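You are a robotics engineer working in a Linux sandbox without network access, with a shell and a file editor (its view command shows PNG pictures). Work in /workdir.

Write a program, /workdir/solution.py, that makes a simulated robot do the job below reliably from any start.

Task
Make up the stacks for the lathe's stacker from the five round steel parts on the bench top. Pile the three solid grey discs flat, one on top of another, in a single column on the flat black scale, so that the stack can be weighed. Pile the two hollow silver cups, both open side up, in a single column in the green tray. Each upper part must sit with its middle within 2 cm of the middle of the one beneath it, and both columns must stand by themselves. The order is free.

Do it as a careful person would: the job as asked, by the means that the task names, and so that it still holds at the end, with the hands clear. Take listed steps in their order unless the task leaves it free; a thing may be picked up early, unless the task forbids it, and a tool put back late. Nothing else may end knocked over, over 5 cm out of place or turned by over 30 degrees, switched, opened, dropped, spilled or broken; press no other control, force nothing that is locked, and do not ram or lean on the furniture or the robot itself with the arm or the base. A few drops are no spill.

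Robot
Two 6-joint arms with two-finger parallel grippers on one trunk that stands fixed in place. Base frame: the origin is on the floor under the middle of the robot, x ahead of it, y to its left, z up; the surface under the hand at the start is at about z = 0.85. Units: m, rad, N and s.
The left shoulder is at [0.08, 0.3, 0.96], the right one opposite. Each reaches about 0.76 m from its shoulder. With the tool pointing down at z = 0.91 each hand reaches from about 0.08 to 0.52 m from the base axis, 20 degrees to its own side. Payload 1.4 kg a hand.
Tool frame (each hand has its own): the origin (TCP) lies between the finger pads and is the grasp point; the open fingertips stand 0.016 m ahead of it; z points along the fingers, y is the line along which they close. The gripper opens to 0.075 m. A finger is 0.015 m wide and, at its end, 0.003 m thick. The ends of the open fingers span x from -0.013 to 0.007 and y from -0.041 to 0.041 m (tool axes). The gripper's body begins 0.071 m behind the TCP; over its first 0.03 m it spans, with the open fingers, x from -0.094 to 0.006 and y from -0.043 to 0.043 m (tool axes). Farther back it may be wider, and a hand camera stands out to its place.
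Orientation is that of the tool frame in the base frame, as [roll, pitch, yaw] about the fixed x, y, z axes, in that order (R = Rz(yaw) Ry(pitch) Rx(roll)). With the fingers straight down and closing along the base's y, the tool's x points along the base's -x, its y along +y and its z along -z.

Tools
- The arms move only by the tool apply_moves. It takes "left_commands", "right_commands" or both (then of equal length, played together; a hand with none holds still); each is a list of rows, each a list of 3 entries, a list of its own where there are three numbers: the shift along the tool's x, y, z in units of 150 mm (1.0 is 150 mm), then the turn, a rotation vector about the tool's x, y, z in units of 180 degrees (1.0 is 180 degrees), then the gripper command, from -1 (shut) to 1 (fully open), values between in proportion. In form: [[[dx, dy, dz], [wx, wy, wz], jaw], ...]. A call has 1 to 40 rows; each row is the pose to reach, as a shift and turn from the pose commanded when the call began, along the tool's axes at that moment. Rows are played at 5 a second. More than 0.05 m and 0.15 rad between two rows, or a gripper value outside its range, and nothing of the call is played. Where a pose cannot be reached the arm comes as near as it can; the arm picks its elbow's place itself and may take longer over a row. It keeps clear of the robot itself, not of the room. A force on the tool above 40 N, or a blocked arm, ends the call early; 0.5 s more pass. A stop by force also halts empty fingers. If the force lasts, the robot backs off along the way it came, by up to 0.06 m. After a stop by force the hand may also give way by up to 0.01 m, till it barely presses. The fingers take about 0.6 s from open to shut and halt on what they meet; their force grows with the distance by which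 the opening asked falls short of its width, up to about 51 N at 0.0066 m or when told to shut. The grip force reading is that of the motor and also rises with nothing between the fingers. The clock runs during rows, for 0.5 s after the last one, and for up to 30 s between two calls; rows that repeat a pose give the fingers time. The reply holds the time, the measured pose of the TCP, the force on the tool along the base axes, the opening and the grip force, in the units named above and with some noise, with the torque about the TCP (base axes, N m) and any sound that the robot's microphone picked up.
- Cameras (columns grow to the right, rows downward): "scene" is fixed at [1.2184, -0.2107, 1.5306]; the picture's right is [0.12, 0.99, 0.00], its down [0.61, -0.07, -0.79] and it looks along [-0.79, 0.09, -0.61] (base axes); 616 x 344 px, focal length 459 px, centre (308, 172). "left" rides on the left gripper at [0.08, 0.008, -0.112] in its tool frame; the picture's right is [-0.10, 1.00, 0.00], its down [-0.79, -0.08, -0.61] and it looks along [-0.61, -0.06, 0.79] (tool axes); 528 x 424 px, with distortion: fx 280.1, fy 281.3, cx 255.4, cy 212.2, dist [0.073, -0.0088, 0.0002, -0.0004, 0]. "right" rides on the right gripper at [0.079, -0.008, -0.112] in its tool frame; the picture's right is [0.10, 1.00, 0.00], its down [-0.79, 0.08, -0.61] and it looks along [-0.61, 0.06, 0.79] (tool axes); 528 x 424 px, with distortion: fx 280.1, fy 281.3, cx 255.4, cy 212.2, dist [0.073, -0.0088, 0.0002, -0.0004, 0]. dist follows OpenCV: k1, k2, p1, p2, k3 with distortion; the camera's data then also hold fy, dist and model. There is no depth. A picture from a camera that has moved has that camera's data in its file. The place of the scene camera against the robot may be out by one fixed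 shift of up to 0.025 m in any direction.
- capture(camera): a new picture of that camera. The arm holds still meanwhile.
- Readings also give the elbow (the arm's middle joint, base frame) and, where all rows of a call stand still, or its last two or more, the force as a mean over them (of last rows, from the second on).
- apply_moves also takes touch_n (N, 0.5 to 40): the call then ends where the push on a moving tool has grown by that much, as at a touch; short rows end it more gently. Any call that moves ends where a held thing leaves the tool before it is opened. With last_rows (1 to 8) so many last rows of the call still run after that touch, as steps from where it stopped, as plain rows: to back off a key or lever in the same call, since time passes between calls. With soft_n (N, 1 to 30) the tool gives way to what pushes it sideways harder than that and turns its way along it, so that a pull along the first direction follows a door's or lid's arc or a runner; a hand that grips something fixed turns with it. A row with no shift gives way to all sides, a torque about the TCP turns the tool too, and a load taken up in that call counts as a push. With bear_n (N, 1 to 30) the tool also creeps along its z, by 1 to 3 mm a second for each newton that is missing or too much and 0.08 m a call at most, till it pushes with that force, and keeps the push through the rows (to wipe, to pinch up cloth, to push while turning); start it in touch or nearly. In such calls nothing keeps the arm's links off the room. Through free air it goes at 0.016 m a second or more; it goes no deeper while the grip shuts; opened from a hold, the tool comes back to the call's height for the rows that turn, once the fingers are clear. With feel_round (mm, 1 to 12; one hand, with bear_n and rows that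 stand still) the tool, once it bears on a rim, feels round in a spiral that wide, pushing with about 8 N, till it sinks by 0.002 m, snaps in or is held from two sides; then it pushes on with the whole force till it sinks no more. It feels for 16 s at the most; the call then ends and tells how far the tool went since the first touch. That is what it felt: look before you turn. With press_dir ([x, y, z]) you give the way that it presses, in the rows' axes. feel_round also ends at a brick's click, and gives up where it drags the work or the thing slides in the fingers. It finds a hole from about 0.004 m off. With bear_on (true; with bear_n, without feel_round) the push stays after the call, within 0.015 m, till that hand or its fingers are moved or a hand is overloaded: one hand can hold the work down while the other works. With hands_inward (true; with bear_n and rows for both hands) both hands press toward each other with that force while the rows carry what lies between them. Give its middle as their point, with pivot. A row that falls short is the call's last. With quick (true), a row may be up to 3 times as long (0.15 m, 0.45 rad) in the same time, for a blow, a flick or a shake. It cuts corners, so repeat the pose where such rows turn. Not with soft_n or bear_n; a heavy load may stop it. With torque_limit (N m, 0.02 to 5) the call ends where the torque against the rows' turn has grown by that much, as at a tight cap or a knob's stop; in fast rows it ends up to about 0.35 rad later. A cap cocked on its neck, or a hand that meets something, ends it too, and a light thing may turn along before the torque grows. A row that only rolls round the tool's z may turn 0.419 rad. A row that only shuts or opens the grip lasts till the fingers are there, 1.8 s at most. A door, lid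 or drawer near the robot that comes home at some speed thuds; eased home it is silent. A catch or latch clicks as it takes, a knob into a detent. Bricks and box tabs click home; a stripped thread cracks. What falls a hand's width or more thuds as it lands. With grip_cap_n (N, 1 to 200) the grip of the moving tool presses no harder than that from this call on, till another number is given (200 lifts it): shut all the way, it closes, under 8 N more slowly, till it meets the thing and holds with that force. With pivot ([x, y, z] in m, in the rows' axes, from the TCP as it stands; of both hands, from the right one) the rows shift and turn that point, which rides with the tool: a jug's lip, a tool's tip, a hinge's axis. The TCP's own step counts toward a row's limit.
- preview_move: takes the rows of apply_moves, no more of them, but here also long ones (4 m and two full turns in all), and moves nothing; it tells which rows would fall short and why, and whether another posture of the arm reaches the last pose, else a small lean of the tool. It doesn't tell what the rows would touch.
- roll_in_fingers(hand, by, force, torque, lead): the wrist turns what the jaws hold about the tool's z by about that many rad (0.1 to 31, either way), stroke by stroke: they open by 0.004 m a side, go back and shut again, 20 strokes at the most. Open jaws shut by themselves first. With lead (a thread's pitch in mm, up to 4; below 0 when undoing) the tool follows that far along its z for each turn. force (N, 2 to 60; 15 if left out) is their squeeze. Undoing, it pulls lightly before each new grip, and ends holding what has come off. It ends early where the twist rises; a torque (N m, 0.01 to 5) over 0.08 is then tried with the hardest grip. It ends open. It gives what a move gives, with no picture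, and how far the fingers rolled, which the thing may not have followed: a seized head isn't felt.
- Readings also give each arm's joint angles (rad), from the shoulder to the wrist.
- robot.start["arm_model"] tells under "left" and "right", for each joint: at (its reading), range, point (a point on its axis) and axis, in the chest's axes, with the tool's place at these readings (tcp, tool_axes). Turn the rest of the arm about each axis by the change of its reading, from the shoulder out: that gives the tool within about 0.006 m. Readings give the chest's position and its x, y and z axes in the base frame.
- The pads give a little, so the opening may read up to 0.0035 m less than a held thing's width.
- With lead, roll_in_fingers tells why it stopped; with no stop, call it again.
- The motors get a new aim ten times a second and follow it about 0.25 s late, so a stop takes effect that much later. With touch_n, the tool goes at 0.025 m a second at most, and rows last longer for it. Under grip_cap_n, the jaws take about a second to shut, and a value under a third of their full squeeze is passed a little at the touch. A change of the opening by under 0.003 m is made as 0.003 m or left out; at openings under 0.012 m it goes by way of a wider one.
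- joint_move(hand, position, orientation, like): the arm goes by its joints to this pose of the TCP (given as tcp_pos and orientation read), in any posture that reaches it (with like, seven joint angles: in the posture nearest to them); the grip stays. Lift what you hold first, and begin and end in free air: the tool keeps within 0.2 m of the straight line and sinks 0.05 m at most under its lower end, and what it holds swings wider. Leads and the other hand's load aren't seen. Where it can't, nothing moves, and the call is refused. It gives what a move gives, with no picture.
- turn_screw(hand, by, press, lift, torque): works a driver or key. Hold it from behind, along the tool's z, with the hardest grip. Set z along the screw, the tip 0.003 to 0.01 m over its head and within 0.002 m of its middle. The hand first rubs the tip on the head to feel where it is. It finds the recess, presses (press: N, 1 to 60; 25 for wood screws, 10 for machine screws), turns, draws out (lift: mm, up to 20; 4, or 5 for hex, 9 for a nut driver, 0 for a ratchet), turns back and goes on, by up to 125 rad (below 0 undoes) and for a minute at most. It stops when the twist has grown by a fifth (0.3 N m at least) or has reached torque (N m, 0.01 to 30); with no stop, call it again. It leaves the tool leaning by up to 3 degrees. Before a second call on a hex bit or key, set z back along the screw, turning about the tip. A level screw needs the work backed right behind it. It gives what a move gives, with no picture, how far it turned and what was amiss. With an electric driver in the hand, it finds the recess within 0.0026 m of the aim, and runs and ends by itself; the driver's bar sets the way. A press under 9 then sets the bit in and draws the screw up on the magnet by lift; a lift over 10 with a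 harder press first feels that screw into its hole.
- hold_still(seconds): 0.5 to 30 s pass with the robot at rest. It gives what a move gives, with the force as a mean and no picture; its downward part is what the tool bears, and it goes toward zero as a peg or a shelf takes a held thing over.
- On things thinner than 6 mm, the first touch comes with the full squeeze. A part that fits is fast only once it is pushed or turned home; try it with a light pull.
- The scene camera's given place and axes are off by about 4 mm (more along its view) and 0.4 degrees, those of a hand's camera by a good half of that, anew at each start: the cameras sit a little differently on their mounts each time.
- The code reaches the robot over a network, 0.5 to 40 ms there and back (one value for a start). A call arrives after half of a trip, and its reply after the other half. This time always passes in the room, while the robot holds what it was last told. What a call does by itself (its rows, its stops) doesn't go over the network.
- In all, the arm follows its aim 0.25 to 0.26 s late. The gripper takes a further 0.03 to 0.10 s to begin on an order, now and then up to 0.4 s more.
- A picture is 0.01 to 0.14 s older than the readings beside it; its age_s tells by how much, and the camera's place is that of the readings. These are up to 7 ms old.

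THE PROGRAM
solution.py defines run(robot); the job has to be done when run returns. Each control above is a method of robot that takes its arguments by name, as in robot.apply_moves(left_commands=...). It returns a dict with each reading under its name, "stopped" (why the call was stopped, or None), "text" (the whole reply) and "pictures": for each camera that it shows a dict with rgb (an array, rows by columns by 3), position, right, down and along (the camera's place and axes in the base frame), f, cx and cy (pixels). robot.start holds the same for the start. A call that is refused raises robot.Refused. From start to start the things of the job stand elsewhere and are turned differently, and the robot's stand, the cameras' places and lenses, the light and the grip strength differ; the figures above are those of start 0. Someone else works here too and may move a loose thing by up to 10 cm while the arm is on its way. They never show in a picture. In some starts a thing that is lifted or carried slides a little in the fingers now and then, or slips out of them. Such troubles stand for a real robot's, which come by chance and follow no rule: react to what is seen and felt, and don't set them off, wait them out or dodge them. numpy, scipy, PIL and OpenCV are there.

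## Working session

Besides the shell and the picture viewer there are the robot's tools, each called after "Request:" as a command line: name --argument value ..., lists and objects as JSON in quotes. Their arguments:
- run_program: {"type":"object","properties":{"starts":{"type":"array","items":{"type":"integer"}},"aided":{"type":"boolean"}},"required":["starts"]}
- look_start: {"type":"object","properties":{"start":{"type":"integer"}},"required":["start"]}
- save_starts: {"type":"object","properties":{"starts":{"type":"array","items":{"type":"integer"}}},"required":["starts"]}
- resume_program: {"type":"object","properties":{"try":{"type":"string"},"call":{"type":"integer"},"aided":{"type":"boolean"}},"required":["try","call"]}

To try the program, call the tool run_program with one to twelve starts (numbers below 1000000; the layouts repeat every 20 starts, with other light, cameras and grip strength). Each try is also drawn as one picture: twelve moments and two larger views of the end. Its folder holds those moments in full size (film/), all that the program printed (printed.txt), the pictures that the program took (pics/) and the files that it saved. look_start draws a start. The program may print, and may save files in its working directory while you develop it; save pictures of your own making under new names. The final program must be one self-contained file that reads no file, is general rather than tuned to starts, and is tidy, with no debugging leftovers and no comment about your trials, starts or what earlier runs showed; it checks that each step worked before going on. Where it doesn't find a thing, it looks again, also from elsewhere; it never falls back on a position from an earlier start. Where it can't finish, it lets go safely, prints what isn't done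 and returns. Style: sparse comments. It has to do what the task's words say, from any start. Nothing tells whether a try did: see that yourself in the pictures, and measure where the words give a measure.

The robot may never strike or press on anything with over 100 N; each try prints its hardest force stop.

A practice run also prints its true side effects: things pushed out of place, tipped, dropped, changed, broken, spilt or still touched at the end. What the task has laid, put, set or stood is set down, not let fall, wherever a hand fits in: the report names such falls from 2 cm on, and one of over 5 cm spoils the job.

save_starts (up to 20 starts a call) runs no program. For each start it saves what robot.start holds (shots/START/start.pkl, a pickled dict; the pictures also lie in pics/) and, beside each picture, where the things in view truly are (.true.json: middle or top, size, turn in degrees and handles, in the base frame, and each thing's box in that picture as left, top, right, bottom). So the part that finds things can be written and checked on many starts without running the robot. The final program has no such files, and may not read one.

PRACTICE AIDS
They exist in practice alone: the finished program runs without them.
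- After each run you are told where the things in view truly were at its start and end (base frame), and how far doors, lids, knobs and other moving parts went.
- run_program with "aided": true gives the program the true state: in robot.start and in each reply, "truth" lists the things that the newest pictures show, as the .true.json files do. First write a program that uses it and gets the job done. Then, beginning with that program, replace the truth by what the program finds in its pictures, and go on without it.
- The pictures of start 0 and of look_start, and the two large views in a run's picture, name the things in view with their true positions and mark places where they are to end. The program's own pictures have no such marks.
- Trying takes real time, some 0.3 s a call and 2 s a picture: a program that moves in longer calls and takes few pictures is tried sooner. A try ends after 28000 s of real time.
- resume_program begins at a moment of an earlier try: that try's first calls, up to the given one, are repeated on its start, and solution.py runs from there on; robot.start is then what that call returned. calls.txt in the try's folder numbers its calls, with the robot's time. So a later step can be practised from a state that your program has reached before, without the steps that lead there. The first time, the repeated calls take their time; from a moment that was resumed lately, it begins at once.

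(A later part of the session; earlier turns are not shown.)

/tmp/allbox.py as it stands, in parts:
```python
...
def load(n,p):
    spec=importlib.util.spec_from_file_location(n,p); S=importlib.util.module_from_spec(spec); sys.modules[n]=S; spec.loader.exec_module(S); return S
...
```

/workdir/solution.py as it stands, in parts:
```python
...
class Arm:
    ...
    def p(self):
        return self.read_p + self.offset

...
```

Request:
run_program --starts '[97,92,107,91,95]'

```text
start 97: the program ran to its end; ended at 263 s after 142 calls; force stops 0; side effects: none; picture: runs/041_start97/film.png
truly, at the start (base frame, m): steel billet middle [0.434, 0.262, 0.864], turned 90.0 degrees; parts scale pan top [0.548, 0.12, 0.868], turned -90.0 degrees; steel billet middle [0.623, 0.293, 0.864], turned 116.0 degrees; steel billet middle [0.487, 0.39, 0.864], turned 148.0 degrees; turned bearing cup middle [0.544, -0.178, 0.863], turned -117.0 degrees; pass tray top [0.654, -0.353, 0.854], turned -161.0 degrees; turned bearing cup middle [0.474, -0.047, 0.863], turned 164.0 degrees; pass tray middle [0.654, -0.353, 0.877], turned -161.0 degrees; parts scale tare button middle [0.444, 0.065, 0.869], slid to -0.0 (shut 0.0, open 0.002); left bench drawer middle [0.582, -0.424, 0.713], slid to 0.0 (shut 0.0, open 0.38); parts scale middle [0.53, 0.12, 0.859], turned -90.0 degrees
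truly, at the end (base frame, m): steel billet middle [0.53, 0.119, 0.882], turned 75.0 degrees; parts scale pan top [0.548, 0.12, 0.868], turned -90.0 degrees; steel billet middle [0.52, 0.121, 0.91], turned 117.0 degrees; steel billet middle [0.516, 0.122, 0.938], turned 94.0 degrees; turned bearing cup middle [0.624, -0.337, 0.867], turned 68.0 degrees; pass tray top [0.654, -0.353, 0.854], turned -161.0 degrees; turned bearing cup middle [0.623, -0.339, 0.894], turned -150.0 degrees; parts scale tare button middle [0.444, 0.065, 0.869], slid to -0.0 (shut 0.0, open 0.002); parts scale middle [0.53, 0.12, 0.859], turned -90.0 degrees
truly, parts that move: parts scale tare button slides from 0 (shut) to 2 (open) mm: -0 at the start, -0 to -0 on the way, -0 at the end; left bench drawer slides from 0 (shut) to 380 (open) mm: 0 at the start, 0 to 0 on the way, 0 at the end
Both columns stand.

start 92: the program ran to its end; ended at 299 s after 165 calls; force stops 0; side effects: none; picture: runs/041_start92/film.png
truly, at the start (base frame, m): steel billet middle [0.495, 0.264, 0.864], turned 175.0 degrees; parts scale pan top [0.548, 0.12, 0.868], turned -90.0 degrees; steel billet middle [0.65, 0.342, 0.864], turned 0.0 degrees; steel billet middle [0.421, 0.346, 0.864], turned -92.0 degrees; turned bearing cup middle [0.434, -0.02, 0.863], turned 13.0 degrees; pass tray top [0.588, -0.403, 0.854], turned 49.0 degrees; turned bearing cup middle [0.685, -0.167, 0.863], turned -46.0 degrees; pass tray middle [0.588, -0.403, 0.877], turned 49.0 degrees; parts scale tare button middle [0.444, 0.065, 0.869], slid to -0.0 (shut 0.0, open 0.002); left bench drawer middle [0.582, -0.424, 0.713], slid to 0.0 (shut 0.0, open 0.38); parts scale middle [0.53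, 0.12, 0.859], turned -90.0 degrees
truly, at the end (base frame, m): steel billet middle [0.531, 0.117, 0.882], turned -122.0 degrees; parts scale pan top [0.548, 0.12, 0.868], turned -90.0 degrees; steel billet middle [0.526, 0.12, 0.91], turned 158.0 degrees; steel billet middle [0.524, 0.119, 0.938], turned -27.0 degrees; turned bearing cup middle [0.584, -0.405, 0.867], turned -57.0 degrees; pass tray top [0.588, -0.403, 0.854], turned 49.0 degrees; turned bearing cup middle [0.583, -0.406, 0.894], turned -78.0 degrees; parts scale tare button middle [0.444, 0.065, 0.869], slid to -0.0 (shut 0.0, open 0.002); parts scale middle [0.53, 0.12, 0.859], turned -90.0 degrees; pass tray middle [0.588, -0.403, 0.877], turned 49.0 degrees
truly, parts that move: parts scale tare button slides from 0 (shut) to 2 (open) mm: -0 at the start, -0 to -0 on the way, -0 at the end; left bench drawer slides from 0 (shut) to 380 (open) mm: 0 at the start, 0 to 0 on the way, 0 at the end
Trying again: stopped in row 8 (right hand): the held thing left the tool; the commanded pose is now the measured one
Trying again: stopped in row 10 (left hand): the held thing left the tool; the commanded pose is now the measured one
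Both columns stand.

start 107: the program ran to its end; ended at 306 s after 165 calls; force stops 0; side effects: none; picture: runs/041_start107/film.png
truly, at the start (base frame, m): steel billet middle [0.477, 0.169, 0.864], turned 89.0 degrees; parts scale pan top [0.548, 0.02, 0.868], turned -90.0 degrees; steel billet middle [0.662, 0.159, 0.864], turned 76.0 degrees; steel billet middle [0.611, 0.281, 0.864], turned -68.0 degrees; turned bearing cup middle [0.511, -0.136, 0.863], turned 37.0 degrees; pass tray top [0.489, -0.518, 0.854], turned 173.0 degrees; turned bearing cup middle [0.693, -0.206, 0.863], turned 95.0 degrees; pass tray middle [0.489, -0.518, 0.877], turned 173.0 degrees; parts scale middle [0.53, 0.02, 0.859], turned -90.0 degrees; left bench drawer middle [0.582, -0.524, 0.713], slid to 0.0 (shut 0.0, open 0.38)
truly, at the end (base frame, m): steel billet middle [0.533, 0.016, 0.882], turned 76.0 degrees; parts scale pan top [0.548, 0.02, 0.868], turned -90.0 degrees; steel billet middle [0.527, 0.019, 0.91], turned -99.0 degrees; steel billet middle [0.522, 0.023, 0.938], turned 42.0 degrees; turned bearing cup middle [0.481, -0.519, 0.867], turned -14.0 degrees; pass tray top [0.489, -0.518, 0.854], turned 173.0 degrees; turned bearing cup middle [0.478, -0.526, 0.894], turned 2.0 degrees; pass tray middle [0.489, -0.518, 0.877], turned 173.0 degrees; parts scale tare button middle [0.444, -0.035, 0.869], slid to -0.0 (shut 0.0, open 0.002)
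truly, parts that move: left bench drawer slides from 0 (shut) to 380 (open) mm: 0 at the start, 0 to 0 on the way, 0 at the end; parts scale tare button slides from 0 (shut) to 2 (open) mm: -0 at the start, -0 to -0 on the way, -0 at the end
Trying again: the cup is not where it was
Both columns stand.

start 91: the program ran to its end; ended at 270 s after 146 calls; force stops 0; side effects: none; picture: runs/041_start91/film.png
truly, at the start (base frame, m): steel billet middle [0.568, 0.289, 0.864], turned 49.0 degrees; parts scale pan top [0.548, 0.12, 0.868], turned -90.0 degrees; steel billet middle [0.669, 0.289, 0.864], turned -105.0 degrees; steel billet middle [0.448, 0.368, 0.864], turned -127.0 degrees; turned bearing cup middle [0.42, -0.043, 0.863], turned 83.0 degrees; pass tray top [0.481, -0.294, 0.854], turned 161.0 degrees; turned bearing cup middle [0.566, -0.084, 0.863], turned 86.0 degrees; pass tray middle [0.481, -0.294, 0.877], turned 161.0 degrees; parts scale middle [0.53, 0.12, 0.859], turned -90.0 degrees; parts scale tare button middle [0.444, 0.065, 0.869], slid to -0.0 (shut 0.0, open 0.002); left bench drawer middle [0.582, -0.424, 0.713], slid to 0.0 (shut 0.0, open 0.38)
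truly, at the end (base frame, m): steel billet middle [0.529, 0.118, 0.882], turned -158.0 degrees; parts scale pan top [0.548, 0.12, 0.868], turned -90.0 degrees; steel billet middle [0.524, 0.12, 0.91], turned 29.0 degrees; steel billet middle [0.526, 0.118, 0.938], turned -119.0 degrees; turned bearing cup middle [0.48, -0.296, 0.867], turned 47.0 degrees; pass tray top [0.481, -0.294, 0.854], turned 161.0 degrees; turned bearing cup middle [0.479, -0.298, 0.894], turned 73.0 degrees; pass tray middle [0.481, -0.294, 0.877], turned 161.0 degrees; parts scale tare button middle [0.444, 0.065, 0.869], slid to -0.0 (shut 0.0, open 0.002); parts scale middle [0.53, 0.12, 0.859], turned -90.0 degrees
truly, parts that move: parts scale tare button slides from 0 (shut) to 2 (open) mm: -0 at the start, -0 to -0 on the way, -0 at the end; left bench drawer slides from 0 (shut) to 380 (open) mm: 0 at the start, 0 to 0 on the way, 0 at the end
Trying again: the disc is not where it was
Both columns stand.

start 95: the program ran to its end; ended at 249 s after 142 calls; force stops 0; side effects: none; picture: runs/041_start95/film.png
truly, at the start (base frame, m): steel billet middle [0.378, 0.209, 0.864], turned -115.0 degrees; parts scale pan top [0.498, 0.07, 0.868], turned -90.0 degrees; steel billet middle [0.498, 0.211, 0.864], turned -69.0 degrees; steel billet middle [0.521, 0.303, 0.864], turned -160.0 degrees; turned bearing cup middle [0.373, -0.147, 0.863], turned 121.0 degrees; pass tray top [0.534, -0.372, 0.854], turned -160.0 degrees; turned bearing cup middle [0.631, -0.079, 0.863], turned 73.0 degrees; pass tray middle [0.534, -0.372, 0.877], turned -160.0 degrees; parts scale middle [0.48, 0.07, 0.859], turned -90.0 degrees; left bench drawer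 middle [0.532, -0.474, 0.713], slid to 0.0 (shut 0.0, open 0.38)
truly, at the end (base frame, m): steel billet middle [0.481, 0.068, 0.882], turned -97.0 degrees; parts scale pan top [0.498, 0.07, 0.868], turned -90.0 degrees; steel billet middle [0.478, 0.069, 0.91], turned -55.0 degrees; steel billet middle [0.475, 0.069, 0.938], turned 172.0 degrees; turned bearing cup middle [0.516, -0.378, 0.867], turned 84.0 degrees; pass tray top [0.534, -0.372, 0.854], turned -160.0 degrees; turned bearing cup middle [0.514, -0.378, 0.894], turned 42.0 degrees; pass tray middle [0.534, -0.372, 0.877], turned -160.0 degrees; parts scale tare button middle [0.394, 0.015, 0.869], slid to -0.0 (shut 0.0, open 0.002); parts scale middle [0.48, 0.07, 0.859], turned -90.0 degrees
truly, parts that move: left bench drawer slides from 0 (shut) to 380 (open) mm: 0 at the start, 0 to 0 on the way, 0 at the end; parts scale tare button slides from 0 (shut) to 2 (open) mm: -0 at the start, -0 to -0 on the way, -0 at the end
Both columns stand.
```

```bash
cd /workdir && cmp solution.py runs/040_start100/solution.py && echo same && awk 'length>120' solution.py | wc -l; python - <<'EOF'
import cv2,glob,numpy as np
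ims=[]
for d in sorted(glob.glob('runs/04[01]_start*')):
    f=sorted(glob.glob(d+'/film/*.png'))[-1]
    im=cv2.resize(cv2.imread(f),(616,344)); cv2.putText(im,d.split('start')[-1],(5,25),0,.9,(0,0,255),2); ims.append(im)
while len(ims)%3: ims.append(ims[0]*0)
cv2.imwrite('v/ends2.png',np.vstack([np.hstack(ims[i:i+3]) for i in range(0,len(ims),3)]))
EOF
```

```text
same
0
```

View /workdir/v/ends2.png

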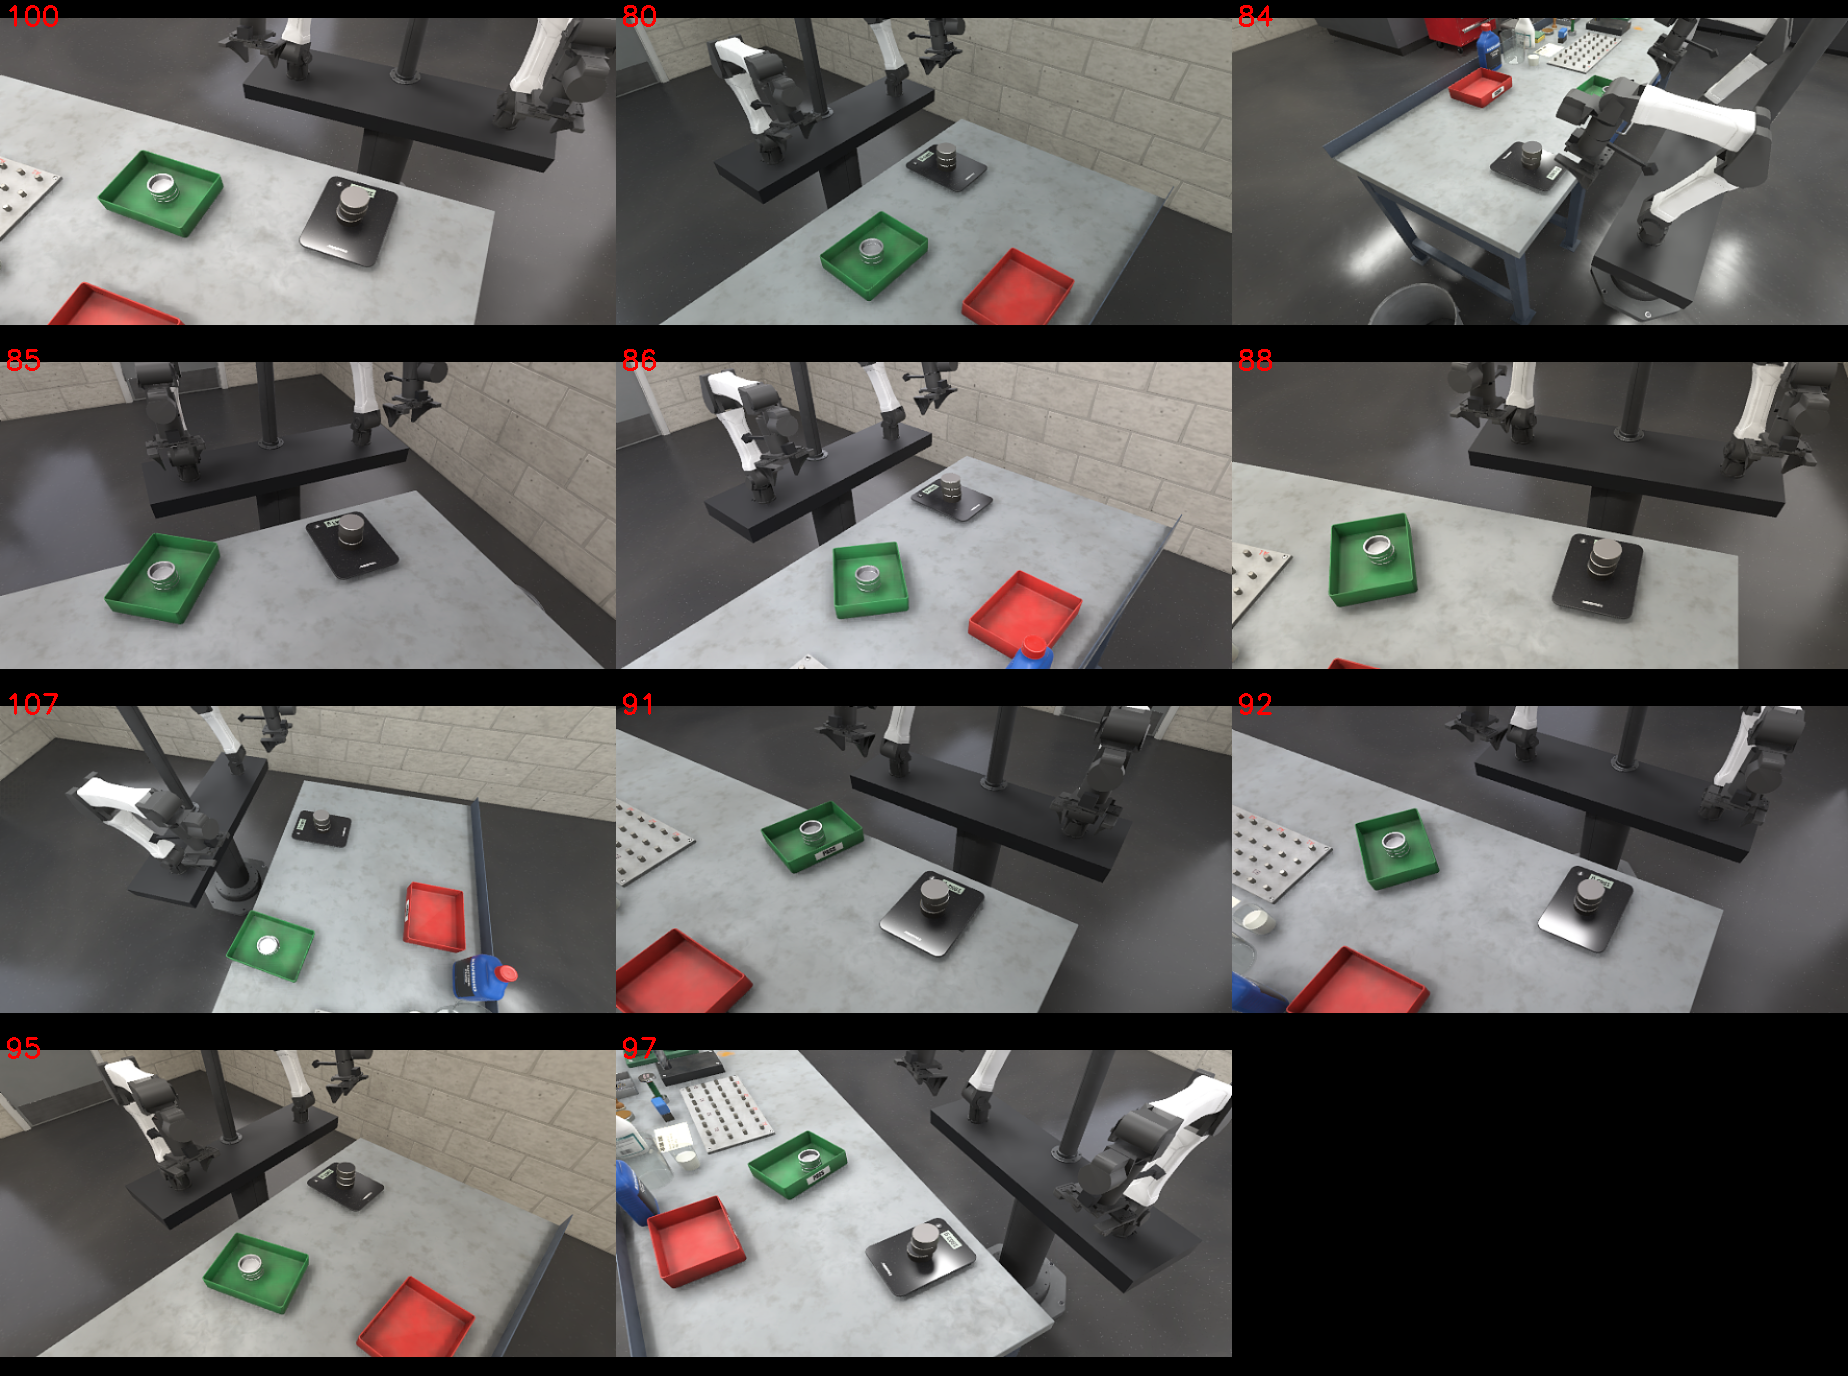

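```bash
cd /workdir && python - <<'EOF'
import cv2,glob,numpy as np,json,os
rows=[]
for d,y in (('runs/040_start84',-0.30),('runs/041_start92',-0.40)):
    ims=[]
    for f in sorted(glob.glob(d+'/pics/*right.png'))[1:]:
        j=json.load(open(f[:-3]+'json')); p=np.array(j['position'])+0.15*np.array(j['along'])
        if abs(p[1]-y)<0.06:
            im=np.ascontiguousarray(cv2.imread(f)[::-1,::-1])[60:]; cv2.putText(im,d[-2:]+' '+os.path.basename(f)[:3],(5,25),0,.9,(0,0,255),2); ims.append(cv2.resize(im,None,fx=.6,fy=.6))
    ims=ims[-5:]; ims+=[ims[0]*0]*(5-len(ims)); rows.append(np.hstack(ims))
cv2.imwrite('v/cups.png',np.vstack(rows))
EOF
cmp solution.py runs/041_start95/solution.py && echo same
```

```text
same
```

View /workdir/v/cups.png

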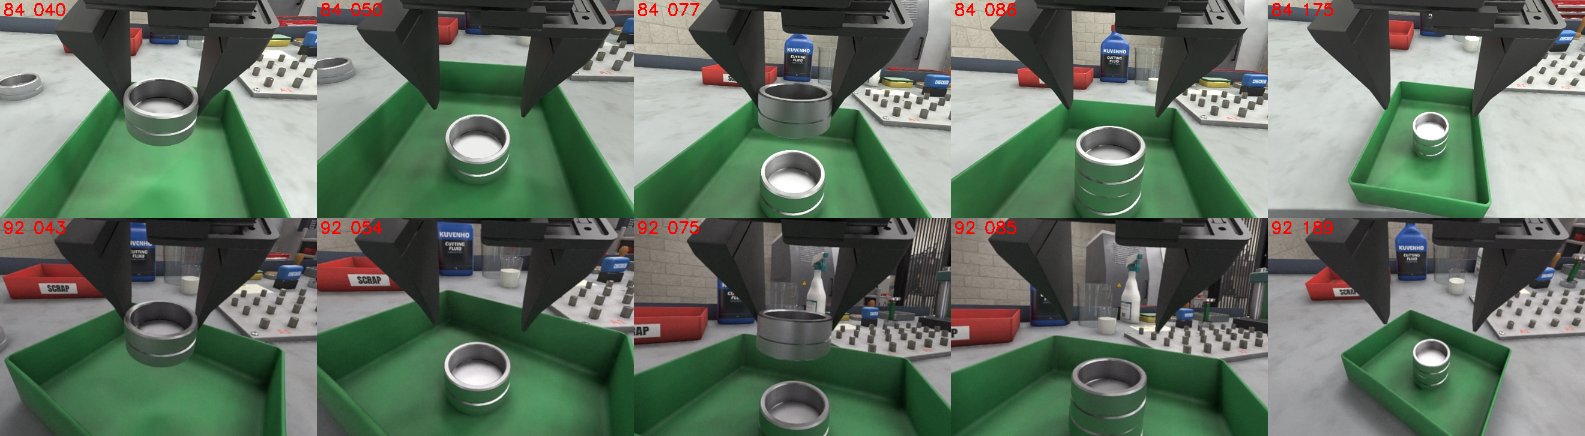

